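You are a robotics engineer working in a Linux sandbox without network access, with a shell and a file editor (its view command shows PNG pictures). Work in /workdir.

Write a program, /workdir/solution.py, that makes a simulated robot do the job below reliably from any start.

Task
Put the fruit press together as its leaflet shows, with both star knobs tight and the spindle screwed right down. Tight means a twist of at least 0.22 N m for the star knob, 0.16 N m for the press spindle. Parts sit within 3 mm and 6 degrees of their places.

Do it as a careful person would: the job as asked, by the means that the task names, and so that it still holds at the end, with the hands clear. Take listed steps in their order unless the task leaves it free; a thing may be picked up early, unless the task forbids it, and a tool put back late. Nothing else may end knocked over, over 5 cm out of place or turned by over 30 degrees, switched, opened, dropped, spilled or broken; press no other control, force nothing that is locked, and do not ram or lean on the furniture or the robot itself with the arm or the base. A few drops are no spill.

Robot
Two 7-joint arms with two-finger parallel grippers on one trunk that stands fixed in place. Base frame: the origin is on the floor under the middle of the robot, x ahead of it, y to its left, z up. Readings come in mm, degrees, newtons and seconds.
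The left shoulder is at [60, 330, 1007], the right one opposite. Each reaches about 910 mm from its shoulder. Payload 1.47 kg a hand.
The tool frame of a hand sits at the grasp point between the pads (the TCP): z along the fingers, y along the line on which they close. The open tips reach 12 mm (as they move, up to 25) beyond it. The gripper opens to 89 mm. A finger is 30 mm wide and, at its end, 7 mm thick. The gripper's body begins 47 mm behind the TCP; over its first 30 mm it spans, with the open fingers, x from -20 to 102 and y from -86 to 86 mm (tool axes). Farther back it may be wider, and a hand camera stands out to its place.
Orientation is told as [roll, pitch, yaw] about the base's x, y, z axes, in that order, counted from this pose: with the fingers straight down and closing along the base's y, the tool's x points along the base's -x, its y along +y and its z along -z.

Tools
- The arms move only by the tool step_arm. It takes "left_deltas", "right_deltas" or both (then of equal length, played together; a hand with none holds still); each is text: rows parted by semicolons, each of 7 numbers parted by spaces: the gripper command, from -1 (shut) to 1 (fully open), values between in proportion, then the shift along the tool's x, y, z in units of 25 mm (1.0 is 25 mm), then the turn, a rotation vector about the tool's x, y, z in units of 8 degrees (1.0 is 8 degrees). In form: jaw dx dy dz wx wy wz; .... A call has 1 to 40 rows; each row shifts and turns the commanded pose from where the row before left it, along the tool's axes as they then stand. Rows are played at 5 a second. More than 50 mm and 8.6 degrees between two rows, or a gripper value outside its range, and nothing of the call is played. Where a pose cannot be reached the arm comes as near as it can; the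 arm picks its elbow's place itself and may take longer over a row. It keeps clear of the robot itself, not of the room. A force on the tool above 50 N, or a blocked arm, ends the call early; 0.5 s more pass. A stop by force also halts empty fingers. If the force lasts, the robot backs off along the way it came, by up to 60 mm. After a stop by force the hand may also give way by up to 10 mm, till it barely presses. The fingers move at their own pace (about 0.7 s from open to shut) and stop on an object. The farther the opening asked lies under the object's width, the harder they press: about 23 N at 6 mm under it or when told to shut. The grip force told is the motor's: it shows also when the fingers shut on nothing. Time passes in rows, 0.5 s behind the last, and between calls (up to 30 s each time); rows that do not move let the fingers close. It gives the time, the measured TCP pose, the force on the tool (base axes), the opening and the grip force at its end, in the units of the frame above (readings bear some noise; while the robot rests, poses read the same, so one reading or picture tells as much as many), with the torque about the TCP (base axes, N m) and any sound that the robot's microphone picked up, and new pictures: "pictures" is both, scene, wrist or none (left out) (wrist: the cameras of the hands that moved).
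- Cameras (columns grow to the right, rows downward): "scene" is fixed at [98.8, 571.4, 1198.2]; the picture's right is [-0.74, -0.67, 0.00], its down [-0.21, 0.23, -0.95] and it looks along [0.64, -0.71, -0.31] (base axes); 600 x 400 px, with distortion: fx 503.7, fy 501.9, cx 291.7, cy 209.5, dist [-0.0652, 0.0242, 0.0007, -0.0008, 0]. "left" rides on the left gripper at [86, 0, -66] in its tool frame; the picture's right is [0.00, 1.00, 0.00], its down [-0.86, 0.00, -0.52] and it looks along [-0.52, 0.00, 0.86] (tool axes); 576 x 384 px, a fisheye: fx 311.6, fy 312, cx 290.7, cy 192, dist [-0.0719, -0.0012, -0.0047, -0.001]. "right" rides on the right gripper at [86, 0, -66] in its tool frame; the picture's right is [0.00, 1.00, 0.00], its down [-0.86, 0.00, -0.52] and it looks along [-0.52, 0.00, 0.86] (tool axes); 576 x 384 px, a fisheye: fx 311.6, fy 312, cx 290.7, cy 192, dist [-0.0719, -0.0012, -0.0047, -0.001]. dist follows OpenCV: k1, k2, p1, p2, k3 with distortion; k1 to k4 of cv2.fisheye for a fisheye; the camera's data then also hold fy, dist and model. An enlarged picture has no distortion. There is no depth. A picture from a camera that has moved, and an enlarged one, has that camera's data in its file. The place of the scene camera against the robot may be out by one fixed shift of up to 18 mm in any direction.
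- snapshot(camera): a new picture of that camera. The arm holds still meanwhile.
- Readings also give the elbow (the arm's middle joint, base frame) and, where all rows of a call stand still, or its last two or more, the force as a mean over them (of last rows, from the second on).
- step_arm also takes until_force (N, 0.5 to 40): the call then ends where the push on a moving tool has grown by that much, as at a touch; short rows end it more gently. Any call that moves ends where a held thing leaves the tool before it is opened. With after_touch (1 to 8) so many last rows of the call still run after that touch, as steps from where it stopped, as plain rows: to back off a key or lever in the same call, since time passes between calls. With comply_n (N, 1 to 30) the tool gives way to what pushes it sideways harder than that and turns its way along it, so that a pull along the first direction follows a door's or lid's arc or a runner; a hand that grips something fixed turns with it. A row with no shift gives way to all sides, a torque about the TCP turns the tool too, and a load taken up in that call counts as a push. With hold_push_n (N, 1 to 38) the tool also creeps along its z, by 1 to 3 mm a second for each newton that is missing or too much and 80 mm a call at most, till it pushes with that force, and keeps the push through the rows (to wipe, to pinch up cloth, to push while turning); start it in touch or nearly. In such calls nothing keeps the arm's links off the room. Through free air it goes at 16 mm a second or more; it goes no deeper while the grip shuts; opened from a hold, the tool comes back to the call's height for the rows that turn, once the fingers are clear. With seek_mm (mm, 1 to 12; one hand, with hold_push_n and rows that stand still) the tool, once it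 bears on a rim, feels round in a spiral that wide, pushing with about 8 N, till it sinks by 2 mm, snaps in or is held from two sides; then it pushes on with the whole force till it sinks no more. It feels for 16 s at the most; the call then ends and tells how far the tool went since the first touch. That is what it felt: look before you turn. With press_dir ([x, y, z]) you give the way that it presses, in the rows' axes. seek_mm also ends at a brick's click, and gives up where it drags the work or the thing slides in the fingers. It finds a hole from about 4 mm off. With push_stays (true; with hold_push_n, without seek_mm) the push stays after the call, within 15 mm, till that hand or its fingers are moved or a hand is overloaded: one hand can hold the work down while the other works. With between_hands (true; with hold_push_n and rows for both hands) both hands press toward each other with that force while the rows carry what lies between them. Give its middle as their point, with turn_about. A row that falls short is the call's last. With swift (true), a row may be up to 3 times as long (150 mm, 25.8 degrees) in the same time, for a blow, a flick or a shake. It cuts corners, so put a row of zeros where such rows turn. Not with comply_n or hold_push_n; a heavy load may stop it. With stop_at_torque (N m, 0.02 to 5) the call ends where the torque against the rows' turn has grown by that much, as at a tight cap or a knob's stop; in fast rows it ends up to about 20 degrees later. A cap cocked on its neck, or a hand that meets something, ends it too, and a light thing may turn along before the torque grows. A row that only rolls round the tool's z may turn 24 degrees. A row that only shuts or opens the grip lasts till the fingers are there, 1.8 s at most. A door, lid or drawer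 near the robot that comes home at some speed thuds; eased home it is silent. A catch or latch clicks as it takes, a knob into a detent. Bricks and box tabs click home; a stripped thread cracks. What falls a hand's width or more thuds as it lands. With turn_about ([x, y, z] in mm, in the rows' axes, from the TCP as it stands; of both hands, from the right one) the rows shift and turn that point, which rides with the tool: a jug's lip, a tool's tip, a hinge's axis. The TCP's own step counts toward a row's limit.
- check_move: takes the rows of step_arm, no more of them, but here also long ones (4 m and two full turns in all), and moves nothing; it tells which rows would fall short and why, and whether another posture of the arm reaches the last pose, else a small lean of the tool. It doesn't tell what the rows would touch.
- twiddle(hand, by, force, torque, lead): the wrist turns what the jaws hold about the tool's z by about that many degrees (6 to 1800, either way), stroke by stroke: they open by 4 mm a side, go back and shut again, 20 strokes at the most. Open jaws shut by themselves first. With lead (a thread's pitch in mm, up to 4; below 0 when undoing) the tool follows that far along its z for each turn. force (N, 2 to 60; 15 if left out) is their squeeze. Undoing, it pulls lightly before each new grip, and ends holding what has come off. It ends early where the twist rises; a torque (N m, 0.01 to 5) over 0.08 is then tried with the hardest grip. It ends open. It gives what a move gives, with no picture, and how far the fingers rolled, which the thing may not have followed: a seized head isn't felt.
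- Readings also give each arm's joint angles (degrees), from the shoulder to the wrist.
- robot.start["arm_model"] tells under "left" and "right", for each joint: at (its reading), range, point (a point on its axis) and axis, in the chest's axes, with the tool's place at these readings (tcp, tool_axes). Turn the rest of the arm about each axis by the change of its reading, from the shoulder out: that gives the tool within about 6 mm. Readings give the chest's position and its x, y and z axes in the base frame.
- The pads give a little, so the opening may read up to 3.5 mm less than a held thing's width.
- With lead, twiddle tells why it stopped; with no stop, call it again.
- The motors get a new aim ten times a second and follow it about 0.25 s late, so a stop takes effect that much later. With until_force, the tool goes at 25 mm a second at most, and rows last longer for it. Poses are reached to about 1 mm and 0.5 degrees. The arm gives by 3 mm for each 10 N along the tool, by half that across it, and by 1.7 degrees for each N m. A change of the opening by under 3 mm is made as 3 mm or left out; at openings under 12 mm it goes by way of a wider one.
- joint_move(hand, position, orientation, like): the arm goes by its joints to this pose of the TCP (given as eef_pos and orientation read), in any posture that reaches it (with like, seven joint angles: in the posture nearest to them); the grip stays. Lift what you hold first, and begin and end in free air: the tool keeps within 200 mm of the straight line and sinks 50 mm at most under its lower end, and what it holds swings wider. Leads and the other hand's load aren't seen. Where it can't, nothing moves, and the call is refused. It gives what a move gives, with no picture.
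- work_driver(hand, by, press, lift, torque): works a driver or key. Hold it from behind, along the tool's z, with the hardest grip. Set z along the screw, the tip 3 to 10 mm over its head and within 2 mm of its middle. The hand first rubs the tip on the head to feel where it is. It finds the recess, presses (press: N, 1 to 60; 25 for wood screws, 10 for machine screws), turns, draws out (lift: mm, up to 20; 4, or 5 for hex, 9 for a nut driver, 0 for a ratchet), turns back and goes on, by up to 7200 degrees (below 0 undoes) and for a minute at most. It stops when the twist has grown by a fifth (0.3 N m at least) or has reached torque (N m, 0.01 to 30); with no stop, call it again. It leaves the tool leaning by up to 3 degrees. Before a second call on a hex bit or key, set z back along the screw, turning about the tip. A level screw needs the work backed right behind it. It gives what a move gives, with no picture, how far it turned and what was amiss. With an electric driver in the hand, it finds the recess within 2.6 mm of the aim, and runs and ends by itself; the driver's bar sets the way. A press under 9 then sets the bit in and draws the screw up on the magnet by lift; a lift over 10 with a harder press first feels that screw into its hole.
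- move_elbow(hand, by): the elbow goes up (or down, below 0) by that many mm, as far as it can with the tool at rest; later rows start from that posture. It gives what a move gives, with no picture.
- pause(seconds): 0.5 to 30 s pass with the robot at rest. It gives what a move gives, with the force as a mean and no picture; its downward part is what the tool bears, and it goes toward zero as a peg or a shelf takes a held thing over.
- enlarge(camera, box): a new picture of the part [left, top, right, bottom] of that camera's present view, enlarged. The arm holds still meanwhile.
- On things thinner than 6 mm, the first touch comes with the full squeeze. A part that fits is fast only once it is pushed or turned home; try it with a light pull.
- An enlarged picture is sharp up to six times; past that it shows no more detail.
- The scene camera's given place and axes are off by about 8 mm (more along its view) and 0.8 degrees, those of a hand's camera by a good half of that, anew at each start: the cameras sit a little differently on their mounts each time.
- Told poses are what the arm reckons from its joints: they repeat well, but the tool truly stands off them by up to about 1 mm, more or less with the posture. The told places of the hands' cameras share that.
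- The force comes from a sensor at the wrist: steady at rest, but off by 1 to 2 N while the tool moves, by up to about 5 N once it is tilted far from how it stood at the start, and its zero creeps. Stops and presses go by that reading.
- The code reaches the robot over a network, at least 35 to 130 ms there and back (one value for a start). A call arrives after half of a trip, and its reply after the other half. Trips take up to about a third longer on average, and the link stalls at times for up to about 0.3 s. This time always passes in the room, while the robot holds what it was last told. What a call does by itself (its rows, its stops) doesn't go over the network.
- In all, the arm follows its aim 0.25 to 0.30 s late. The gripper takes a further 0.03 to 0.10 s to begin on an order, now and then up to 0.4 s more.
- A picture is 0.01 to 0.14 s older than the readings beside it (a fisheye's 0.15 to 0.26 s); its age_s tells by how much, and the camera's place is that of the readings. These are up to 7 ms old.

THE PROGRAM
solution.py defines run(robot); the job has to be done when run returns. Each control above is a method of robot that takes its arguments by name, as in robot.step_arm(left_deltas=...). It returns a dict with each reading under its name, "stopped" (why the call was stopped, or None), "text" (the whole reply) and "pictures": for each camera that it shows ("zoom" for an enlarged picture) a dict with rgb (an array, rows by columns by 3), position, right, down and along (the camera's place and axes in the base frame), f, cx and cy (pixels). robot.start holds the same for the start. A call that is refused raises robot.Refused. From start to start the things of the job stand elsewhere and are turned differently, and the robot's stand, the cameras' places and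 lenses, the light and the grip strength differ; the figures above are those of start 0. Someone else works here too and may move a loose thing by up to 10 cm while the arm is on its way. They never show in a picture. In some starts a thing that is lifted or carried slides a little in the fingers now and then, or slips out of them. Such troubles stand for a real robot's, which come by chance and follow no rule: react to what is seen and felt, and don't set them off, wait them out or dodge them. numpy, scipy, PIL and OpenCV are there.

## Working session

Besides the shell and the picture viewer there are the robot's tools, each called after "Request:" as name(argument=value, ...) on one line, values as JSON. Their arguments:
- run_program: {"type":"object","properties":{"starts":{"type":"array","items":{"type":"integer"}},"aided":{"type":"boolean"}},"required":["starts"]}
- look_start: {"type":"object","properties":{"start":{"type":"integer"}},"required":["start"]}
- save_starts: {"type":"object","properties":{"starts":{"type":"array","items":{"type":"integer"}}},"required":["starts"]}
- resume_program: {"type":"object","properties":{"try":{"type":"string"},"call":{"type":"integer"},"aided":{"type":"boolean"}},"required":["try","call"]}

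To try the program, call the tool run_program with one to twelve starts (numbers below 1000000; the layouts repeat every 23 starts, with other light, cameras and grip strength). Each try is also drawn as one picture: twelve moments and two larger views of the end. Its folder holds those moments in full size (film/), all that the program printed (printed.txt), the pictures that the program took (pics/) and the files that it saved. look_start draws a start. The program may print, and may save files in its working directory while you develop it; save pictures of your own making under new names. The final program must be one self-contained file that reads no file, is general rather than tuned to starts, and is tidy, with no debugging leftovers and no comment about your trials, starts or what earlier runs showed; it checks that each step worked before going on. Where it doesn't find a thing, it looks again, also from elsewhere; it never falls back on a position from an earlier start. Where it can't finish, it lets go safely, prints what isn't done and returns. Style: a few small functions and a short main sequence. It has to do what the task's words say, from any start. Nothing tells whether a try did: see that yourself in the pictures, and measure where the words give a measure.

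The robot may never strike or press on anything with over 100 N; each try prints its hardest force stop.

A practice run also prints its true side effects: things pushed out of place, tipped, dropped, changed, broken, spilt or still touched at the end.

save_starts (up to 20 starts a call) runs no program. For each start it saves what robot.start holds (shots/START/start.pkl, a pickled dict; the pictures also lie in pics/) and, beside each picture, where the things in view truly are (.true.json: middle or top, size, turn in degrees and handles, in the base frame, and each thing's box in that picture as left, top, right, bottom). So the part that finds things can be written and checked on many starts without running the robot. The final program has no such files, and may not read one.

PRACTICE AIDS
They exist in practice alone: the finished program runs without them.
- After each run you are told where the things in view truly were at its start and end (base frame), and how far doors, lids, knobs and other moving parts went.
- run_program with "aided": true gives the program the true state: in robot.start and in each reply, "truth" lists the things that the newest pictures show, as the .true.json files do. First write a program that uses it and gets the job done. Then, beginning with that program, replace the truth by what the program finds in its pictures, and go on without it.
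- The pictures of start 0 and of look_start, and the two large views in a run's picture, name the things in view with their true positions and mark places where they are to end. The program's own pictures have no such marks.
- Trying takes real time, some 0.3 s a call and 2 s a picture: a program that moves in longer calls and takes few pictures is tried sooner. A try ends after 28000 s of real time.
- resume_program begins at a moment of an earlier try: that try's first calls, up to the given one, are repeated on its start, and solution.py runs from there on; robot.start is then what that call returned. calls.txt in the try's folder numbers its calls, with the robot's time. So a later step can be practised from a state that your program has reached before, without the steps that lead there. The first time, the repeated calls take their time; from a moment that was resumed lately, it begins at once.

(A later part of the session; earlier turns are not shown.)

```bash
cd /workdir; ls; wc -l src/*.py; cat src/1_geometry.py src/2_arm.py
```

```text
ba.py
ba_base.py
ba_f.py
ba_knob.py
ba_parts.py
base0.py
base1.py
build.py
cal1.py
cal2.py
cal3.py
cfg.py
core.py
data.py
dev.py
ed.py
hooks
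lg.sh
mont.py
pics
runs
rv.py
shots
smoke.py
solution.py
src
st.py
start0
t1.py
t10.py
t11.py
t12.py
t13.py
t14.py
t15.py
t2.py
t3.py
t4.py
t5.py
t6.py
t7.py
t8.py
t9.py
t_fit.py
tmp
  345 src/1_geometry.py
  128 src/2_arm.py
  221 src/3_vision.py
  216 src/4_plan.py
  136 src/5_find.py
  220 src/6_handle.py
   49 src/7_main.py
 1315 total
"""Puts the fruit press together in the order of its leaflet.

Lengths are in mm and angles in degrees; a pose is a 4 x 4 matrix. Every part is a set of convex
solids that serves both to find it in the hand cameras' pictures and to keep the hands clear of it.
"""
import itertools
from collections import namedtuple
from functools import cached_property, lru_cache

import cv2
import numpy as np
from scipy.optimize import least_squares
from scipy.spatial import ConvexHull, KDTree
from scipy.spatial.transform import Rotation

inv, norm = np.linalg.inv, np.linalg.norm
UP = np.array([0.0, 0.0, 1.0])


class Trouble(Exception):
    """A step did not work out."""


# ---------------------------------------------------------------- poses

def cos(degrees):
    return np.cos(np.radians(degrees))


def shift(x=0.0, y=0.0, z=0.0):
    pose = np.eye(4)
    pose[:3, 3] = x, y, z
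    return pose


def turn(axis, degrees):
    pose, i, j = np.eye(4), *{"x": (1, 2), "y": (2, 0), "z": (0, 1)}[axis]
    c, s = np.cos(np.radians(degrees)), np.sin(np.radians(degrees))
    pose[[i, i, j, j], [i, j, i, j]] = c, -s, s, c
    return pose


def nudge(step):
    """The pose for a shift and a rotation vector."""
    pose = shift(*step[:3])
    pose[:3, :3] = Rotation.from_rotvec(step[3:], degrees=True).as_matrix()
    return pose


def step_between(a, b):
    """The shift and rotation vector that lead from pose a to pose b, in a's axes."""
    pose = inv(a) @ b
    return np.r_[pose[:3, 3], Rotation.from_matrix(pose[:3, :3]).as_rotvec(degrees=True)]


def moved(pose, points):
    return np.asarray(points, float) @ pose[:3, :3].T + pose[:3, 3]


def raised(pose, height):
    return shift(z=height) @ pose


def swung(pose, centre, degrees):
    """The pose turned about the upright line through centre."""
    return shift(*centre) @ turn("z", degrees) @ shift(*-np.asarray(centre)) @ pose


def bearing(vector):
    return np.degrees(np.arctan2(vector[1], vector[0]))


def wrapped(angle, period=360):
    return (angle + period / 2) % period - period / 2


def pointing(heading, lean):
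    """Tool axes that lean from straight down toward heading, with the camera on the upper side."""
    return turn("z", heading) @ turn("y", -lean) @ turn("x", 180)


def heading_of(tool):
    return bearing(tool[:3, 1]) + 90


def angle_between(a, b):
    """Between unit vectors."""
    return np.degrees(np.arccos(np.clip((a * b).sum(axis=-1), -1, 1)))


def square_to(axis, vector):
    """The unit vector along the part of vector that is square to the unit vector axis."""
    part = vector - (vector * axis).sum(axis=-1, keepdims=True) * axis
    return part / (norm(part, axis=-1, keepdims=True) + 1e-9)


def is_upright(pose):
    """On either end."""
    return abs(pose[2, 2]) > 0.97


def overturned(height):
    """The pose that puts a thing of this height on its head."""
    return shift(z=height) @ turn("x", 180)


# ---------------------------------------------------------------- shapes

class Solid:
    """A convex body. Its outline is sought in pictures if seen; it hides and blocks if hard."""

    def __init__(self, corners, seen=True, hard=True):
        hull = ConvexHull(corners)
        self.corners, self.seen, self.hard = hull.points, seen, hard
        self.planes = np.unique(hull.equations.round(4), axis=0)
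        self.faces = hull.points[hull.simplices]

    def surface(self, spacing):
        """Points strewn over the faces."""
        points = []
        for a, b, c in self.faces:
            u, v = np.meshgrid(*(np.linspace(0, 1, int(length / spacing) + 2)
                                 for length in (max(norm(b - a), norm(c - a)), norm(c - b))))
            u, v = u.reshape(-1, 1), v.reshape(-1, 1)
            points.append(a + u * (b - a) + u * v * (c - b))
        points = np.vstack(points)
        return points[np.unique((points / (0.6 * spacing)).round(), axis=0, return_index=True)[1]]

    def hides(self, points, eye):
        """Which of the points lie behind or in this body, seen from eye."""
        rays = eye - points
        rays /= norm(rays, axis=1, keepdims=True)
        depth = -(points @ self.planes[:, :3].T + self.planes[:, 3] + 0.15)
        rate = rays @ self.planes[:, :3].T + 1e-9
        enter = np.where(rate < 0, depth / rate, 0).max(axis=1)
        leave = np.where(rate > 0, depth / rate, np.inf).min(axis=1)
        return leave > np.maximum(enter, 0)


def slab(x, y, z0, z1):
    return np.array(list(itertools.product((-x, x), (-y, y), (z0, z1))), float)


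def circle(radius, z, count=12):
    angles = np.linspace(0, 2 * np.pi, count, endpoint=False)
    return np.column_stack([radius * np.cos(angles), radius * np.sin(angles), np.full(count, z)])


def lathe(*profile, x=0, y=0):
    """The corners of an upright round body, from (radius, height) pairs."""
    return np.vstack([circle(radius, z, 48 if radius > 30 else 24) for radius, z in profile]) + (x, y, 0)


def rod(radius, z0, z1, x=0, y=0):
    return lathe((radius, z0), (radius, z1), x=x, y=y)


def disc(radius, z, x=0, y=0):
    """A circle that shows on a face."""
    return Solid(rod(radius, z, z + 0.02, x, y), hard=False)


def ring(inner, outer, z0, z1):
    sector = [(r * np.cos(a), r * np.sin(a), z) for r in (inner, outer) for a in (-0.131, 0.131) for z in (z0, z1)]
    return [Solid(moved(turn("z", a), sector), seen=False) for a in range(0, 360, 15)]


def grid(xs, ys, zs):
    return np.array(list(itertools.product(xs, ys, zs)), float)


class Shape:
    """A kind of thing, upright with its foot at the origin.

    It is the same after a turn by period, and on its head if both ends are alike. Marks are (colour, points) pairs
    by which it is told from afar.
    """

    def __init__(self, name, period, solids, marks=(), spacing=4, ends_alike=False):
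        self.name, self.period, self.solids, self.marks = name, period, solids, marks
        hard = [solid for solid in solids if solid.hard]
        self.points = np.vstack([solid.surface(spacing) for solid in hard])
        self.boxes = np.array([(solid.corners.min(axis=0), solid.corners.max(axis=0)) for solid in hard])
        self.middle = (self.points.min(axis=0) + self.points.max(axis=0)) / 2
        self.radius = norm(self.points - self.middle, axis=1).max()
        self.spins = [turn("z", angle) for angle in range(0, 360, period)]
        self.spins += [overturned(2 * self.middle[2]) @ spin for spin in self.spins if ends_alike]

    def lying(self, axes):
        """The pose in which it lies, so turned, on the level zero with its middle over the origin."""
        pose = axes @ shift(*-self.middle)
        return raised(pose, -moved(pose, self.points)[:, 2].min())


class Thing:
    def __init__(self, shape, pose):
        self.shape, self.pose = shape, pose
        self.fitted = self.astray = self.in_doubt = False

    @property
    def middle(self):
        return moved(self.pose, self.shape.middle)

    def hides(self, points, eye):
        points, eye = moved(inv(self.pose), points), moved(inv(self.pose), eye)
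        return np.any([solid.hides(points, eye) for solid in self.shape.solids if solid.hard], axis=0)


# Heights on the press count from the table.
ROD_Y, ROD_TOP, POST_TOP, BEAM_FOOT, BEAM_TOP, NUT_TOP = 118, 192, 100, 160, 182, 188
SOCKET_RADIUS, SOCKET_FLOOR, SOCKET_TOP, HOOP_FOOT = 60, 27, 46, 113

BASE = Shape("base", 180, [
    Solid(slab(99.6, 154.7, 1.4, 20.2)), Solid(lathe((90.5, 20.5), (91.3, 39.7)), hard=False), disc(86.7, 39.7),
    *ring(87.2, 90.8, 20, 39.4), Solid(rod(70, 20, SOCKET_TOP), seen=False),
    Solid(slab(14, 5, 20, 34) - (104, 0, 0), seen=False),
    *(disc(3.8, 22, x, y) for x in (-82, 82) for y in (-138, 138)),
    *(Solid(rod(radius, z0, z1, y=y)) for y in (-ROD_Y, ROD_Y)
      for radius, z0, z1 in ((16.7, 20.4, 28.5), (10.8, 29, POST_TOP), (3.8, POST_TOP, ROD_TOP - 1.5)))],
    [("red", np.vstack([circle(30, 25), circle(80, 30)])),
     ("wood", grid((-85, -45, 45, 85), (-140, -105, 105, 140), [20]))], spacing=7)
STAVE = Shape("stave", 180, [Solid(np.vstack([slab(11.9, 5, 3, 97), slab(10.8, 3.9, 0, 100)]))],
              [("pale wood", grid((-7, 7), [0], (10, 30, 50, 70, 90))),
               ("table", grid((-25, 25), (-5, 5), (10, 50, 90)))], spacing=3, ends_alike=True)
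SLOTS = [shift(x, y, 6) for x in range(-95, 96, 38) for y in (-36, 36)]
RACK = Shape("stave rack", 180, [
    Solid(slab(119.2, 47.3, 0, 5)), *(Solid(slab(119, 11, 5, 22) + (0, y, 0), seen=False) for y in (-36, 36))], spacing=7)
FULL_RACK = Shape("stave rack", 180, RACK.solids + [Solid(moved(slot, STAVE.solids[0].corners)) for slot in SLOTS],
                  [("slate", grid(range(-100, 101, 40), (-12, 12), [6])),
                   ("pale wood", np.array([moved(slot, (0, 0, 95)) for slot in SLOTS]))], spacing=20)
HOOP = Shape("hoop", 15, [Solid(rod(70.9, 0, 18), hard=False), disc(56.1, 17), *ring(56.7, 70.4, 0, 16.5)],
             [("red", circle(63, 15)), ("table", circle(35, 0))])
PLATE = Shape("pressing plate", 15, [
    Solid(rod(52.9, 0.5, 15.3)), Solid(lathe((15.6, 15.6), (15.6, 81), (13.5, 83.5))), disc(13.2, 84.5)],
    [("wood", circle(45, 12)), ("steel", circle(7, 85, 4)), ("table", circle(70, 0))])
SLEEVE = Shape("sleeve", 15, [Solid(rod(11, 0, 60)), disc(11, 60), disc(4.5, 59.9), disc(11, 0), disc(4.5, 0.08)],
               [("black", grid([0], [0], [57])), ("steel", circle(8.3, 60, 8)), ("table", circle(26, 0))], ends_alike=True)
BEAM = Shape("crossbeam", 180, [
    Solid(slab(139.6, 17.8, 0.5, 22)), Solid(rod(14, 22.3, 28)), disc(7.5, 28), disc(4.4, 22, -ROD_Y), disc(4.4, 22, ROD_Y)],
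    [("brass", circle(11, 27, 8)), ("wood", grid((-132, -95, -50, 50, 95, 132), (-10, 10), [20]))])
LOBE = [(r * cos(a + 90), r * cos(a)) for a in range(-36, 37, 6) for r in (0, 16 + 1.83 * cos(5 * a))]
KNOB = Shape("star knob", 72, [Solid(lathe((11, 0), (13.9, 10), (13.9, 23.3), (12.2, 25.8)), seen=False)] + [
    Solid(moved(turn("z", a), [(scale * x, scale * y, z) for x, y in LOBE for scale, z in profile]), not hard, hard)
    for a in range(0, 360, 72)
    for profile, hard in ((((1, 11.5), (1, 22.8), (0.89, 25.2)), False), (((0.98, 11), (0.98, 23), (0.87, 25.6)), True))],
    [("black", circle(10, 20, 8)), ("table", circle(32, 0))])
PILOT, HUB_FOOT, BAR_HEIGHT = 36, 52, 72
SPINDLE = Shape("spindle", 180, [
    Solid(lathe((2.6, 0), (4.6, 2), (4.6, PILOT))), Solid(rod(7, PILOT - 0.5, HUB_FOOT), seen=False),
    Solid(lathe((11.8, HUB_FOOT), (13.8, HUB_FOOT + 2), (13.8, 80), (11.8, 82))),
    *(Solid(moved(shift(z=BAR_HEIGHT) @ turn("y", a), rod(3.9, 13, 46))) for a in (-90, 90))],
    [("red", grid((-7, 7), [0], (68, 78))),
     ("steel", np.vstack([grid((-40, -32, -24, 24, 32, 40), [0], [BAR_HEIGHT]), grid([0], [0], (10, 25))]))], spacing=3)
STAND = Shape("spindle stand", 180, [Solid(slab(19.9, 17.8, 0.3, 40)), disc(7.7, 40), Solid(slab(31.8, 17.8, 0, 3.7))],
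              [("pale wood", grid((-14, 14), (-12, 0, 12), [38])), ("table", grid((-42, 0, 42), (-32, 32), [0]))])
LEAFLET = Shape("leaflet", 360, [Solid(moved(turn("y", 38), slab(1, 210, 2, 297)))],
                [("paper", moved(turn("y", 38), grid([0], range(-200, 201, 50), [8]))),
                 ("paper", moved(turn("y", 38), grid([0], (-203, 203), (10, 40, 70, 100)))),
                 ("table", np.vstack([grid([-12], range(-200, 201, 100), [0]), grid((0, 20), (-250, 250), [0])]))], spacing=10)

# The ways in which a part can be put down on the table.
UPRIGHT, ON_HEAD, ON_FACE, ON_END = np.eye(4), turn("x", 180), turn("x", 90), turn("y", 90)
RESTS = {shape: [UPRIGHT if axes is UPRIGHT else shape.lying(axes) for axes in ways] for shape, ways in {
    STAVE: (UPRIGHT, ON_FACE, ON_END), HOOP: (UPRIGHT, ON_HEAD, ON_FACE), PLATE: (UPRIGHT, turn("x", 119)),
    SLEEVE: (UPRIGHT, ON_FACE), BEAM: (UPRIGHT, ON_FACE, ON_HEAD, ON_END), KNOB: (UPRIGHT, ON_HEAD, ON_FACE),
    SPINDLE: (ON_FACE,)}.items()}


# ---------------------------------------------------------------- the hand

def finger_reach(opening):
    """How far the fingertips stand beyond the TCP."""
    return np.sqrt(55 ** 2 - (opening / 2 - 9) ** 2) - 30


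@lru_cache(None)
def hand_boxes(opening):
    """The fingers, their links, the gripper's body and the camera as (low, high) corners in tool axes."""
    y, z = opening / 2, finger_reach(opening)
    finger = [((-16, y, z - 50), (16, y + 7, z)), ((-9, y, z - 50), (9, y + 14, z - 12)),
              ((-15, y, -50), (15, y + 18, z - 39)), ((-8, y, z - 78), (8, y + 33, z - 50)),
              ((-7, 40, -88), (7, 53 + 0.73 * y, z - 62))]
    other = [((x0, -y1, z0), (x1, -y0, z1)) for (x0, y0, z0), (x1, y1, z1) in finger]
    body = [((-23, -50, -75), (23, 50, -47)), ((-29, -50, -110), (29, 50, -75)), ((-38, -48, -200), (38, 48, -110)),
            ((-56, -15, -121), (0, 15, -84)), ((70, -15, -102), (108, 15, -64)), ((0, -8, -132), (85, 8, -90))]
    return np.array(finger + other + body, float)


@lru_cache(None)
def hand_shape(opening):
    """What the hand hides from its own camera."""
    boxes = hand_boxes(opening)[:11]
    return Shape("hand", 360, [Solid(list(itertools.product(*box.T)), seen=False) for box in boxes], spacing=50)


# The shut fingertips' face toward the camera.
TIPS = Shape("fingertips", 360, [Solid(slab(0.01, 6.1, 9, 23.4) + (15, 0, 0))])

# The open hand comes to a grip, and leaves it, along the fingers for the length lead, and else straight down.
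Grip = namedtuple("Grip", "pose width opening cost lead")


def grip_at(top, heading, lean, forward, depth, width, opening, cost=0.0, lead=0):
    """A grip whose fingers reach so far forward of the point top and so deep under it, in the thing's axes."""
    tip = shift(forward - 15 * abs(cos(lean)), 0, 15 * cos(90 - lean) - depth)
    pose = shift(*top) @ turn("z", heading) @ tip @ pointing(0, lean) @ shift(z=-finger_reach(width))
    return Grip(pose, width, opening, cost + abs(lean - 28) / 15, lead)


def all_round(top, heading, forward, depth, width, leans=(35, 45, 55, 67, 79, 90), frames=(UPRIGHT,)):
    """Grips by which a thing can be taken lying and be turned over, with the camera on either side."""
    return [Grip(frame @ grip_at(top, heading, lean, forward, depth, width, 0).pose @ turn("z", roll), width, width + 10, 5, 20)
            for lean in leans for roll in (0, 180) for frame in frames]


GRIPS = {
    STAVE: [grip_at((0, 0, 100), 0, lean, forward, depth, 10, 17, (22 - depth) / 5 + (forward - 13) / 9)
            for lean in (10, 20, 30, 40) for forward in (13, 18, 22) for depth in (22, 16, 11)]
    + [grip_at((0, 0, 100), 90, lean, 30 * cos(lean) - 3, 11.3, 24, 29, 3) for lean in (15, 25, 35, 45)]
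    + [grip for heading, forward, width in ((90, 2.5, 24), (0, 8, 10)) for depth in (32, 65, 98)
       for grip in all_round((0, 0, 100), heading, forward, depth, width)],
    HOOP: [grip_at((0, side * 62.7, 18), 0, lean, 30 * cos(lean) + 0.4 * (lean - 45), 13, 16.5, 32)
           for side in (-1, 1) for lean in (25, 35, 45, 52, 60)]
    + [grip for side in (-1, 1)
       for grip in all_round((0, side * 62.7, 18), 0, 21, 13, 16.5, (35, 45, 55), (UPRIGHT, overturned(18)))],
    PLATE: [grip_at((0, 0, 85), 0, lean, 15, depth, 32, 48, (30 - depth) / 8)
            for lean in (10, 20, 30, 40, 50, 60) for depth in (30, 22)]
    + all_round((0, 0, 85), 0, 11, 32, 32, (60, 70, 80, 90)),
    SLEEVE: [grip_at((0, 0, 60), 0, lean, 14, depth, 22, opening, (38 - opening) / 10 + (28 - depth) / 8)
             for lean in (0, 10, 20, 30, 40, 50) for depth, opening in ((28, 38), (18, 30))]
    + all_round((0, 0, 60), 0, 8, 32, 22) + all_round((0, 0, 60), 0, 8, 58, 22),
    BEAM: [grip_at((x, 0, 22), 0, lean, 15, 18, 36, opening, abs(x) / 30 + (52 - opening) / 10)
           for x in (-30, 0, 30) for lean in (10, 20, 30, 40) for opening in (52, 44)]
    + [grip for x in (-110, -45, 45, 110) for grip in all_round((x, 0, 22), 0, 15, 18, 36, (20, 40, 55), (UPRIGHT, overturned(22)))
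       + all_round((x, 0, 18), 0, 15, 28, 22, (20, 40, 55), (shift(z=11) @ ON_FACE,))],
    KNOB: [grip_at((0, 0, 26), heading, lean, 15, depth, 33, opening, (46 - opening) / 6)
           for heading in (0, 180) for lean in (0, 10, 20, 30, 40) for depth, opening in ((21, 46), (11 + lean / 5, 40))]
    + [grip for heading in (90, 270)
       for grip in all_round((0, 0, 26), heading, 12, 23, 33, (15, 35, 55, 75), (UPRIGHT, overturned(26)))],
    SPINDLE: [grip_at((0, 0, 82), 0, lean, 14, 28, 28, 42) for lean in (10, 20, 30, 40, 50, 60)]
    + all_round((0, 0, 82), 90, 7, 47.5, 28, (55, 62, 70, 80, 90, 105, 120))
    + all_round((0, 0, 0), 90, 7, -2, 9, (80, 100))
    + [grip for x in (-34, 34) for heading in (0, 180)
       for grip in all_round((x, 0, 0), heading, 15, 9, 8, (0, 20), (shift(z=BAR_HEIGHT) @ ON_FACE,))],
}


# ---------------------------------------------------------------- driving an arm

CAMERA = shift(86, 0, -66) @ turn("y", -31.2) @ turn("z", 90)
DOWNWARD = turn("y", 180)


def line(start, end, stride=40, swing=8.4):
    """Poses in even steps from start (left out) to end."""
    step = step_between(start, end)
    count = int(max(norm(step[:3]) / stride, norm(step[3:]) / swing)) + 1
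    return [start @ nudge(step * (i + 1) / count) for i in range(count)]


def arc(pose, axis, start, end, swing):
    """The pose turned about the upright line through axis, in even steps from the angle start (left out) to end."""
    return [swung(pose, axis, angle) for angle in np.linspace(start, end, int(abs(end - start) / swing) + 2)[1:]]


class Arm:
    """One arm: its readings, its camera, the opening asked of its fingers and what it holds."""

    def __init__(self, robot, side):
        self.robot, self.side = robot, side
        self.shoulder = np.add(robot.start["chest position"], robot.start["arm_model"][side]["point"][0])
        self.lens = robot.start["pictures"][side]
        self.mount = np.eye(4)
        self.load = self.grip = None
        self.read(robot.start)
        self.opening, self.aim = self.width, self.pose

    def read(self, reply):
        self.pose = shift(*reply[self.side + "_eef_pos"])
        self.pose[:3, :3] = Rotation.from_euler("xyz", reply[self.side + "_orientation"], degrees=True).as_matrix()
        self.pose = self.pose @ DOWNWARD
        self.width = reply[self.side + "_width"]
        self.force = np.array(reply[self.side + "_wrist_force"])
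        self.torque = np.array(reply[self.side + "_wrist_torque"])
        if self.load:
            self.load.pose = self.pose @ inv(self.grip)

    def wrist(self, tools):
        """Where the middle of the wrist lies from the shoulder at these tool poses, and the way from it to the hand."""
        back = tools[..., :3, 3] - 246.8 * tools[..., :3, 2] - self.shoulder
        outward = square_to(tools[..., :3, 2], back)
        return back - 76 * outward, outward

    def strain(self, tools, slack=0):
        """How awkward these tool poses are: stretched, cramped, with the wrist straight or rolled. Infinite beyond reach."""
        wrist, outward = self.wrist(tools)
        length = norm(wrist, axis=-1, keepdims=True)
        along, fingers = wrist / length, tools[..., :3, 2]
        droop = 12.8 + np.degrees(np.arccos(np.clip((34716 + length ** 2) / (702.4 * length), -1, 1)))
        forearm = along * cos(droop) - square_to(along, UP) * cos(90 - droop)
        under = angle_between(square_to(forearm, fingers), square_to(forearm, -UP)) < 125
        bend, roll = angle_between(forearm, fingers) * np.where(under, 1, -1), angle_between(outward, tools[..., :3, 0])
        spare = 648.8 - length[..., 0]
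        strain = (np.maximum(45 - spare, 0) + np.maximum(spare - 260, 0) / 3 + np.maximum(30 - bend, 0)) / 15 + (roll / 90) ** 2
        return np.where((spare > 6 - slack) & (roll < 168 + slack) & (fingers[..., 2] < 0.1), strain, np.inf)

    def play(self, poses, strained=False, **options):
        """Passes through the poses; returns why the arm stopped, or None.

        The steps count from the measured pose or, where the arm may be strained against something, from its last aim.
        """
        jaw = np.clip(self.opening / 44.45 - 1, -1, 1)
        for first in range(0, len(poses), 36):
            start = self.aim if strained else self.pose
            lead_in = [] if options.get("swift") else line(start, poses[first], 48, 8.5)[:-1]
            batch = [start, *lead_in, *poses[first:first + 36]]
            rows = [np.r_[jaw, step_between(a, b) / (25, 25, 25, 8, 8, 8)] for a, b in zip(batch, batch[1:])]
            text = ";".join(" ".join(f"{value:.5f}" for value in row) for row in rows)
            reply = self.robot.step_arm(**{self.side + "_deltas": text}, **options)
            self.read(reply)
            self.aim = self.pose if reply["stopped"] else batch[-1]
            if self.load and (self.width < 4 or "left the tool" in (reply["stopped"] or "")):
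                lost, self.load = self.load, None
                lost.in_doubt = True
                raise Trouble(f"the {lost.shape.name} slipped out of the fingers")
            if reply["stopped"]:
                return reply["stopped"]
        return None

    def check_at(self, goal):
        if norm(self.pose[:3, 3] - goal[:3, 3]) > 8:
            raise Trouble(f"the {self.side} arm fell short")

    def travel(self, poses, **options):
        """Moves through free air."""
        stopped = self.play(poses + poses[-1:], **options)
        self.aim = self.pose
        if stopped:
            raise Trouble(f"the {self.side} arm was stopped: {stopped}")
        self.check_at(poses[-1])

    def feel(self, goals, force, stride=8):
        """Goes through the goals until the push has grown by force; true if it touched."""
        if self.play([pose for a, b in zip([self.pose] + goals, goals) for pose in line(a, b, stride)], until_force=force):
            return True
        self.check_at(goals[-1])
        return False

    def set_opening(self, opening):
        self.opening = opening
        self.play([self.aim], strained=True)

    def twist(self, axis):
        """The torque on the resting hand about the upright line through axis, in N m."""
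        self.read(self.robot.pause(seconds=0.6))
        return (self.torque + np.cross(self.pose[:3, 3] - axis, self.force) / 1000)[2]

    def swing_to(self, goal):
        """Goes to goal by the joints, into a posture with the elbow up and the wrist untwisted."""
        angles = Rotation.from_matrix((goal @ inv(DOWNWARD))[:3, :3]).as_euler("xyz", degrees=True)
        self.read(self.robot.joint_move(hand=self.side, position=goal[:3, 3].tolist(), orientation=angles.tolist(),
                                        like=[0, 0, 0, 110, 0, 60, 0]))

    def picture(self, point, radius):
        """An enlarged picture of all within radius of point."""
        x, y, z = moved(inv(self.pose @ CAMERA @ self.mount), point)
        angle = np.arctan2(np.hypot(x, y), z)
        scale = self.lens["f"] * angle * (1 + self.lens["dist"][0] * angle ** 2) / max(np.hypot(x, y), 1e-6)
        size = np.array(self.lens["rgb"].shape[1::-1])
        half = np.clip(self.lens["f"] * np.arctan(max(radius, 64) / norm((x, y, z))), 48, size[1] / 2)
        centre = np.clip((self.lens["cx"] + scale * x, self.lens["cy"] + scale * y), half, size - half)
        reply = self.robot.enlarge(camera=self.side, box=[int(v) for v in (*centre - half, *centre + half)])
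        return View(reply["pictures"]["zoom"], self)
```

```bash
cd /workdir; cat src/3_vision.py src/4_plan.py
```

```text
# ---------------------------------------------------------------- measuring in pictures

# The middle and spread of brightness, red over green and green over blue, as logarithms relative to the table.
COLOURS = {"table": ((-0.05, 0, 0), (0.35, 0.05, 0.08)), "red": ((-0.9, 0.8, -0.1), (0.6, 0.3, 0.15)),
           "wood": ((-0.65, 0.24, 0.16), (0.45, 0.08, 0.13)), "pale wood": ((-0.25, 0.18, 0.22), (0.4, 0.09, 0.11)),
           "brass": ((-0.3, 0.19, 0.7), (0.5, 0.15, 0.3)), "steel": ((0.1, -0.05, -0.15), (0.6, 0.07, 0.08)),
           "black": ((-1.9, -0.05, -0.1), (0.9, 0.15, 0.17)), "slate": ((-0.95, 0.04, -0.04), (0.35, 0.07, 0.09)),
           "paper": ((0.35, -0.02, -0.13), (0.3, 0.07, 0.1))}


class View:
    """An enlarged picture from a hand's camera."""

    def __init__(self, picture, arm):
        self.arm, self.rgb = arm, picture["rgb"]
        self.f, self.centre = picture["f"], np.array([picture["cx"], picture["cy"]])
        self.hand = Thing(hand_shape(round(arm.width)), arm.pose)
        lab = cv2.cvtColor(cv2.GaussianBlur(self.rgb.astype(np.float32) / 255, (0, 0), 0.9), cv2.COLOR_RGB2Lab)
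        self.slopes = [cv2.Sobel(lab, -1, *axis, scale=1 / 8) for axis in ((1, 0), (0, 1))]

    @property
    def camera(self):
        return self.hand.pose @ CAMERA @ self.arm.mount

    def project(self, points):
        local = moved(inv(self.camera), points)
        return self.centre + self.f * local[..., :2] / np.maximum(local[..., 2:], 5)

    def sample(self, image, points):
        """The image's values where the points (rows by columns) show; zero outside."""
        return cv2.remap(image, self.project(points).astype(np.float32), None, cv2.INTER_LINEAR)

    def uncovered(self, things):
        """One where neither the hand nor any of the things covers the picture, else zero."""
        mask = np.ones(self.rgb.shape[:2], np.float32)
        for thing in [self.hand, *things]:
            for solid in thing.shape.solids:
                outline = cv2.convexHull(self.project(moved(thing.pose, solid.corners)).astype(np.int32))
                cv2.polylines(cv2.fillConvexPoly(mask, outline, 0), [outline], True, 0, 13 if thing is self.hand else 3)
        return mask

    @cached_property
    def colours(self):
        """For each named colour, how much each pixel is like it."""
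        logs = np.log(cv2.GaussianBlur(self.rgb.astype(np.float32), (0, 0), 0.8) + 4)
        level = raster(self.camera[2, 3] - 450)[::4, ::4]
        pixels = self.sample(logs, level)[self.sample(self.uncovered([]), level) > 0.99]
        pixels = pixels[np.argsort(pixels.sum(axis=1))]
        logs -= np.median(pixels[int(0.45 * len(pixels)):int(0.7 * len(pixels))], axis=0)
        tones = np.dstack([logs.mean(axis=2), logs[..., 0] - logs[..., 1], logs[..., 1] - logs[..., 2]])
        return {name: np.exp(-0.5 * (((tones - middle) / spread) ** 2).sum(axis=2)).astype(np.float32)
                for name, (middle, spread) in COLOURS.items()}

    def hidden(self, points, things):
        """Which points are out of the picture or behind one of the things."""
        pixels, eye = self.project(points), self.camera[:3, 3]
        hidden = (pixels.min(axis=1) < 4) | (pixels.max(axis=1) > len(self.rgb) - 5)
        rays = (points - eye) / norm(points - eye, axis=1, keepdims=True)
        for thing in things:
            near = ~hidden & (norm(np.cross(rays, thing.middle - eye), axis=1) < thing.shape.radius)
            if near.any():
                hidden[near] = thing.hides(points[near], eye)
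        return hidden

    def outline(self, thing, others, count=260):
        """Points on the thing's visible outline, their outward normals in the picture, and the visible share."""
        edges = []
        for solid in thing.shape.solids:
            if solid.seen:
                corners = moved(thing.pose, solid.corners)
                loop = corners[cv2.convexHull(self.project(corners).astype(np.float32), returnPoints=False)[:, 0]]
                edges.append(np.stack([loop, np.roll(loop, -1, axis=0)], axis=1))
        edges = np.vstack(edges)
        along = np.diff(self.project(edges), axis=1)[:, 0]
        length = np.minimum(norm(along, axis=1), 2 * len(self.rgb))
        ends = np.cumsum(length)
        marks = np.arange(1, ends[-1], max(2.5, ends[-1] / 5 / count))
        which = np.searchsorted(ends, marks)
        points = edges[which, 1] + ((ends[which] - marks) / length[which])[:, None] * (edges[which, 0] - edges[which, 1])
        normals = along[which, ::-1] * (1, -1) / norm(along[which], axis=1, keepdims=True)
        own = np.flatnonzero(~thing.hides(points, self.camera[:3, 3]))
        keep = own[~self.hidden(points[own], others if thing.shape is TIPS else [self.hand, *others])]
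        share = len(keep) / max(len(own), 1)
        keep = keep[::len(keep) // count + 1]
        return points[keep], normals[keep], share

    def edge_strength(self, points, normals, offsets):
        """How sharply the colour changes across the outline (0 to 1), at these offsets along its normals."""
        at = (self.project(points)[:, None] + offsets[:, None] * normals[:, None]).astype(np.float32)
        dx, dy = (cv2.remap(slope, at, None, cv2.INTER_CUBIC) for slope in self.slopes)
        nx, ny = normals[:, 0, None, None], normals[:, 1, None, None]
        change = np.maximum(norm(dx * nx + dy * ny, axis=2) - norm(dx * ny - dy * nx, axis=2), 0)
        return change / (change + 1.5)

    def rates(self, points, normals, frame):
        """How far each outline point moves along its normal for a unit step along and about the frame's axes."""
        pixels = self.project(points)
        steps = (frame @ nudge(step) @ inv(frame) for step in 0.1 * np.eye(6))
        return np.column_stack([10 * ((self.project(moved(step, points)) - pixels) * normals).sum(axis=1) for step in steps])


def best_grid_step(strength_at, rates, spans):
    """The step within the spans that lays an outline on the most edges; the grid's spacing, also in pixels."""
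    pixels = spans * np.sqrt((rates ** 2).mean(axis=0))
    blur = 1.0
    while np.prod(2 * (pixels / blur).round() + 1) > 7000:
        blur *= 1.15
    counts = (pixels / blur).round().astype(int)
    steps = np.array(list(itertools.product(*(np.linspace(-s, s, 2 * n + 1) if n else [0] for s, n in zip(spans, counts)))))
    offsets = (steps @ rates.T).round().astype(int)
    reach = np.abs(offsets).max() + 1
    strength = strength_at(np.arange(-reach, reach + 1.0)).astype(np.float32)
    strength = cv2.dilate(strength, np.ones((1, 2 * int(blur / 1.6) + 1)))
    strength = cv2.GaussianBlur(strength, (0, 1), 0.5 * blur, sigmaY=0.1)
    score = strength[np.arange(len(rates)), offsets + reach].mean(axis=1)
    score -= 0.01 * ((steps / np.maximum(spans, 1e-9)) ** 2).sum(axis=1)
    return steps[score.argmax()], spans / np.maximum(counts, 1), blur


def nearest_edges(strength_at, reach):
    """For each outline point the offset of the likeliest edge within reach, and that edge's strength."""
    offsets = np.arange(-reach - 0.25, reach + 0.5, 0.25)
    strength = strength_at(offsets)
    inner = strength[:, 1:-1]
    peaks = inner * (inner >= strength[:, :-2]) * (inner > strength[:, 2:])
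    best = (peaks * np.exp(-0.7 * (offsets[1:-1] / reach) ** 2)).argmax(axis=1)
    return offsets[1:-1][best], peaks[np.arange(len(peaks)), best]


Match = namedtuple("Match", "pose score share weight")


def fit(views, thing, spans, others=(), frame=None):
    """Lays the thing's outline on the pictures' edges, by steps within spans along and about the frame's axes.

    The score tells how much of the visible outline lies on edges, the share how much of the outline is visible,
    and the weight (a matrix) how well each step is known.
    """
    frame = shift(*thing.middle) if frame is None else frame
    others = [other for other in others if other is not thing]
    spans, total, trial = np.array(spans, float), np.zeros(6), Thing(thing.shape, thing.pose)
    free, search, blur = spans > 0, spans, np.inf
    for reach in (None, None, None, 3.0, 2.0, 2.0):
        if reach is None and blur < 1.6:
            continue
        outlines = [(view, *view.outline(trial, others)) for view in views]
        share = max(outline[3] for outline in outlines)
        outlines = [outline[:3] for outline in outlines if len(outline[1]) >= 12]
        if not outlines:
            return Match(thing.pose, 0.0, 0.0, None)
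        rates = np.vstack([view.rates(points, normals, frame @ nudge(total)) for view, points, normals in outlines])

        def strength_at(offsets):
            return np.vstack([view.edge_strength(points, normals, offsets) for view, points, normals in outlines])

        if reach is None:
            step, spacing, blur = best_grid_step(strength_at, rates, search)
            total, search = total + step, np.minimum(1.5 * spacing, spans)
        else:
            offsets, strength = nearest_edges(strength_at, reach)
            step, prior = np.zeros(free.sum()), 4 / spans[free] ** 2
            trust = 20 * len(outlines) / len(rates) / (0.15 + 0.05 * (rates[:, :3] ** 2).sum(axis=1).mean())
            for _ in range(5):
                misses = offsets - rates[:, free] @ step
                weighted = trust * rates[:, free].T * strength ** 2 / (1 + (misses / 0.9) ** 2)
                weight = weighted @ rates[:, free] + np.diag(prior)
                step = np.linalg.solve(weight, weighted @ offsets - prior * total[free])
            total[free] += step
        trial.pose = frame @ nudge(total) @ inv(frame) @ thing.pose
    return Match(trial.pose, float(np.mean(np.minimum(strength / 0.55, 1) * (np.abs(misses) < 1.4))), share, weight)


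# ---------------------------------------------------------------- telling things by their colours

CELL = 2.5


def raster(z):
    """The table top's area at the level z, as rows by columns of points."""
    x, y = np.meshgrid(np.arange(440, 1030, CELL), np.arange(-740, 580, CELL), indexing="ij")
    return np.dstack([x, y, np.full_like(x, z)])


class Overview:
    """Some wide pictures, laid over one another at any level, with the known things left out."""

    def __init__(self, views, table, things):
        self.masks, self.table, self.maps = {view: view.uncovered(things) for view in views}, table, {}

    def colour_map(self, colour, height):
        if (colour, height) not in self.maps:
            level = raster(self.table + height)
            like, seen, _ = sum(view.sample(np.dstack([view.colours[colour] * mask, mask, mask]), level)
                                for view, mask in self.masks.items()).transpose(2, 0, 1)
            self.maps[colour, height] = np.pad((like + 0.03) / (seen + 0.2), 100)
        return self.maps[colour, height]

    def scores(self, shape, pose):
        """How well the shape's marks agree with the pictures, for this pose shifted to each cell."""
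        rows, columns = raster(0).shape[:2]
        product, marks = 1, [mark for mark in shape.marks if mark[0] != "table" or pose[2, 2] > 0.9]
        for colour, points in marks:
            cells = (moved(pose, points) / (CELL, CELL, 3)).round().astype(int) + (100, 100, 0)
            product = product * sum(self.colour_map(colour, 3 * k)[i:i + rows, j:j + columns] for i, j, k in cells) / len(cells)
        return product ** (1 / len(marks))

    def candidates(self, shape, rest, count, around=None):
        """The likeliest poses and their scores, for a shape that rests as given and may be turned any way."""
        period = shape.period if is_upright(rest) else 360
        turns = [turn("z", a) @ rest for a in np.arange(0, period, np.clip(600 / shape.radius, 3, 15))]
        scores = np.array([self.scores(shape, pose) for pose in turns])
        best, level, found = scores.max(axis=0), raster(self.table), []
        if around is not None:
            best[norm(level[..., :2] - around[:2], axis=2) > 170] = 0
        for _ in range(count):
            i, j = np.unravel_index(best.argmax(), best.shape)
            found.append((shift(*level[i, j]) @ turns[scores[:, i, j].argmax()], best[i, j]))
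            best[norm(level - level[i, j], axis=2) < 20] = 0
        return found


# ---------------------------------------------------------------- planning clear of things

HOVER = 55
# A goal is a pose on a host, reached straight down from hover above it, the last part (entry) in a fit. The thing may
# be let go at one of the gaps above it; swing is the clockwise turn that starts its thread there.
Goal = namedtuple("Goal", "host pose hover entry gaps swing", defaults=(HOVER, 0, (0,), 0))
Stance = namedtuple("Stance", "cost pose thing gap", defaults=(0,))
Leg = namedtuple("Leg", "arm grip take put goal")
PADS = np.r_[np.tile((0, 0.5, 2, 3, 4), 2), np.full(6, 4), 58, 68, 60, 60, 60]


def box_gaps(boxes, points):
    """The distance from each box to the nearest of the points."""
    outside = np.maximum(np.maximum(boxes[:, :1] - points, points - boxes[:, 1:]), 0)
    return np.sqrt((outside ** 2).sum(axis=2).min(axis=1))


def lowest(poses, boxes, pads):
    """The level of the lowest of the padded boxes at each of the poses."""
    up = poses[..., 2, :3]
    return poses[..., 2, 3] + (up @ boxes.mean(axis=1).T - np.abs(up) @ (boxes[:, 1] - boxes[:, 0]).T / 2 - pads).min(axis=-1)


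def way_out(tool, grip):
    """The poses by which the open hand leaves a grip."""
    back = tool @ shift(z=-grip.lead)
    return [back, raised(back, HOVER)]


def stances_at(goal, shape, thing=None):
    """The poses in which a thing may be let go at a goal."""
    spins = [turn("z", angle) for angle in range(0, 360, 15)] if goal.swing else shape.spins
    return [Stance(gap / 4, raised(goal.pose, gap) @ spin, thing, gap) for gap in goal.gaps for spin in spins]


def cheapest_way(costs, fees):
    """The (hold, place) pairs of the takes and puts that lead most cheaply from place 0 to place 1."""
    onward = np.where(np.arange(costs.shape[1]) == 1, 0, np.inf)
    for _ in range(5):
        puts = costs + onward
        takes = costs + (fees + puts.min(axis=1))[:, None]
        onward[2:] = takes.min(axis=0)[2:]
    way, place = [], 0
    while place != 1 and np.isfinite(takes[:, place].min()):
        hold = takes[:, place].argmin()
        way += [(hold, place), (hold, puts[hold].argmin())]
        place = way[-1][1]
    return way


class Bench:
    """The two arms, and what is known of the table and the things on it."""

    def __init__(self, robot):
        self.arms = [Arm(robot, side) for side in ("right", "left")]
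        self.table, self.things, self.active = 740.0, [], None

    def all(self, shape, fitted=False):
        return [thing for thing in self.things if thing.shape is shape and thing.fitted == fitted]

    def gap(self, pose, boxes, pads, skip, horizon=17):
        """The least distance, up to horizon, from the padded boxes at this pose to the table and the things."""
        pads, inverse = np.broadcast_to(pads, len(boxes)), inv(pose)
        least = min(horizon, lowest(pose, boxes, pads) - self.table)
        for thing in self.things:
            near = box_gaps(boxes, moved(inverse, [thing.middle])) - pads < thing.shape.radius + least
            if thing is not skip and least > 0 and near.any():
                points, reach = moved(inverse @ thing.pose, thing.shape.points), (pads[near] + least)[:, None]
                points = points[((points > (boxes[near, 0] - reach).min(axis=0))
                                 & (points < (boxes[near, 1] + reach).max(axis=0))).all(axis=1)]
                if len(points):
                    least = min(least, (box_gaps(boxes[near], points) - pads[near]).min())
        return least

    def clearance(self, arm, tool, opening, skip=None):
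        """How far the hand, the wrist and the forearm keep from everything."""
        wrist = arm.wrist(tool)[0]
        links = moved(inv(tool), arm.shoulder + wrist * (1 - np.array([[0], [80], [160], [240]]) / norm(wrist)))
        balls = np.vstack([(0, 0, -246), links])[:, None].repeat(2, axis=1)
        return self.gap(tool, np.vstack([hand_boxes(round(opening)), balls]), PADS, skip)

    def is_clear(self, arm, poses, opening, load, grip, slack):
        return (np.isfinite(arm.strain(np.array(poses[1:]), slack)).all()
                and all(self.clearance(arm, pose, opening, load) > 9 - slack
                        and (not load or self.gap(pose @ inv(grip), load.shape.boxes, 0, load) > 9 - slack)
                        for pose in poses[::-3] + poses[-2::-3] + poses[-3::-3]))

    def route(self, arm, start, end, opening, load=None, grip=None, slack=0):
        """The corners of a short clear way that rises straight from start and sinks straight to end, or None."""
        def column(pose):
            rise = (raised(pose, height) for height in (0, 20, 45, 70, 95, 125, 160, 200, 250))
            return [next(rise), *itertools.takewhile(lambda above: np.isfinite(arm.strain(above, slack)), rise)]

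        def length(a, b):
            step = step_between(a, b)
            return max(norm(step[:3]), 5 * norm(step[3:])) + 40 * (norm(step) > 1)

        first, last = column(start), column(end)
        fronts = [shift(min(600 - pose[0, 3], -50)) @ pose for pose in (start, end)]
        between = (fronts[0][:3, 3] + fronts[1][:3, 3]) / 2
        fronts.append(shift(*between) @ pointing(bearing(between - arm.shoulder), 25))
        corners = first + [raised(pose, self.table + z - pose[2, 3]) for pose in fronts for z in (200, 270, 330)] + last
        left = [length(corner, end) for corner in corners]
        queue, reached = [(length(start, pose) + left[i], [i]) for i, pose in enumerate(first)], set()
        while queue:
            queue.sort(reverse=True)
            total, way = queue.pop()
            a, b = corners[way[-2:][0]], corners[way[-1]]
            if way[-1] not in reached and self.is_clear(arm, [a] + line(a, b, 14, 6), opening, load, grip, slack):
                if way[-1] >= len(corners) - len(last):
                    return [start, *(corners[i] for i in way), end]
                reached.add(way[-1])
                queue += [(total - left[way[-1]] + length(b, corners[i]) + left[i], way + [i])
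                          for i in range(len(first), len(corners)) if i not in reached]
        return None

    def move(self, arm, end, opening=None):
        """Takes the arm and its load to the tool pose end, once the other arm is out of the way."""
        if self.active not in (None, arm):
            self.park(self.active)
        self.active = arm
        arm.opening = arm.opening if opening is None else opening
        trip = arm, arm.pose, end, max(arm.width, arm.opening), arm.load, arm.grip
        way = self.route(*trip, slack=-7) or self.route(*trip, slack=1) or self.route(*trip, slack=5)
        if not way:
            raise Trouble(f"no clear way for the {arm.side} arm")
        poses = []
        for a, b in zip(way, way[1:]):
            if norm(step_between(a, b)) > 1:
                poses += line(a, b) + [b]
        arm.travel(poses[:-1] or [end])

    def parking(self, arm):
        return shift(620, np.sign(arm.shoulder[1]) * 540, self.table + 340) @ pointing(0, 25)

    def park(self, arm):
        self.move(arm, self.parking(arm))
        self.active = None

    def stations(self, shape, skip):
        """Goals at which a thing can be put down to be gripped anew: the freest spots of the table, or its stand."""
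        taken = np.vstack([moved(thing.pose, thing.shape.points[::5]) for thing in self.things if thing is not skip])
        goals = [Goal(stand, raised(stand.pose, 4), HOVER, PILOT) for stand in self.all(STAND) if shape is SPINDLE]
        for y in range(-480, 481, 120):
            spots = grid(range(540, 741, 20), range(y - 50, y + 51, 20), [self.table])
            rooms = np.minimum(KDTree(taken[:, :2]).query(spots[:, :2])[0], np.minimum(spots[:, 0] - 470, 780 - spots[:, 0]) + 20)
            for rest in RESTS[shape]:
                if rooms.max() > norm(moved(rest, shape.points)[:, :2], axis=1).max() + 20:
                    goals += [Goal(None, shift(*spots[rooms.argmax()]) @ turn("z", angle) @ rest)
                              for angle in range(0, shape.period if is_upright(rest) else 360, 20)]
        return goals

    def efforts(self, grips, stances, goal):
        """How awkward it is for each arm and grip (rows) to hold a thing at each of a goal's stances."""
        poses, grips = np.array([stance.pose for stance in stances]), np.array([grip.pose for grip in grips])[:, None]
        tools = np.array([poses @ grips, shift(z=goal.hover) @ poses @ grips, poses @ turn("z", -goal.swing) @ grips])
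        costs = 4 * np.abs(tools[0, ..., 2, 1]) + [stance.cost for stance in stances]
        costs[lowest(tools[0], hand_boxes(24), 0) < self.table] = np.inf
        return np.vstack([costs + arm.strain(tools).max(axis=0) for arm in self.arms])

    def room(self, arm, grip, stance, swing):
        """How much room the hand has at a stance: open and shut, through the swing, and on its way in."""
        tools = [stance.pose @ turn("z", -angle) @ grip.pose for angle in np.arange(0, swing + 1, 20)]
        trials = [(tool, opening, stance.thing) for tool in tools for opening in (grip.opening, grip.width)]
        trials += [(raised(way_out(tools[0], grip)[0], height), grip.opening, None) for height in (0, 18, 36) if grip.lead]
        room = 15
        for trial in trials:
            room = min(room, self.clearance(arm, *trial)) if room > 1.5 else room
        return room

    def best_clear(self, arm, grip, stances, efforts, swing=0):
        """The best of the stances in which the hand has room; tight ones cost more."""
        best = Stance(np.inf, None, None)
        for i in itertools.takewhile(lambda i: efforts[i] < best.cost, np.argsort(efforts)):
            room = self.room(arm, grip, stances[i], swing)
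            if room > 1.5 and efforts[i] + 4 / room < best.cost:
                best = stances[i]._replace(cost=efforts[i] + 4 / room)
        return best

    def plan(self, things, goal, failures):
        """The first leg of the easiest way to bring one of the things to the goal, by stations if need be, or None.

        A thing that has gone astray comes first. Room is checked only for the ways that look best.
        """
        shape, only = things[0].shape, things[0] if len(things) == 1 else None
        holds, goals = list(itertools.product(self.arms, GRIPS[shape])), [Goal(None, None), goal, *self.stations(shape, only)]
        places = [[Stance(40 * (not thing.astray), thing.pose @ spin, thing) for thing in things for spin in shape.spins]]
        places += [stances_at(place, shape, only) for place in goals[1:]]
        efforts = [self.efforts(GRIPS[shape], stances, place) for stances, place in zip(places, goals)]
        costs, checked = np.column_stack([effort.min(axis=1) for effort in efforts]), {}
        costs[:, 2:] += 2.5
        fees = [6 + grip.cost + (arm is not self.active)
                + sum(2 + 3 * (leg.grip is grip) for leg in failures if leg.arm is arm) for arm, grip in holds]
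        while way := cheapest_way(costs, fees):
            if all(step in checked for step in way):
                leg = Leg(*holds[way[0][0]], checked[way[0]], checked[way[1]], goals[way[1][1]])
                if self.route(leg.arm, raised(leg.take.pose @ leg.grip.pose, HOVER), raised(
                        leg.put.pose @ leg.grip.pose, leg.goal.hover), leg.grip.width, leg.take.thing, leg.grip.pose):
                    return leg
                costs[way[1]] = np.inf
            for hold, place in set(way) - set(checked):
                checked[hold, place] = self.best_clear(*holds[hold], places[place], efforts[place][hold], goals[place].swing)
                costs[hold, place] = checked[hold, place].cost
        return None

    def stowing(self, leg):
        """The leg that puts the load of an unfinished one down at the handiest station."""
        thing, grip = leg.take.thing, leg.grip._replace(pose=leg.arm.grip)
        puts = [(self.best_clear(leg.arm, grip, stances, self.efforts([grip], stances, goal)[self.arms.index(leg.arm)]), goal)
                for goal in self.stations(thing.shape, thing) for stances in [stances_at(goal, thing.shape, thing)]]
        puts = [(put, goal) for put, goal in puts if put.pose is not None]
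        if not puts:
            raise Trouble(f"no place to put the {thing.shape.name} down")
        return Leg(leg.arm, grip, leg.take, *min(puts, key=lambda pair: pair[0].cost + norm(step_between(thing.pose, pair[0].pose)[3:]) / 20))
```

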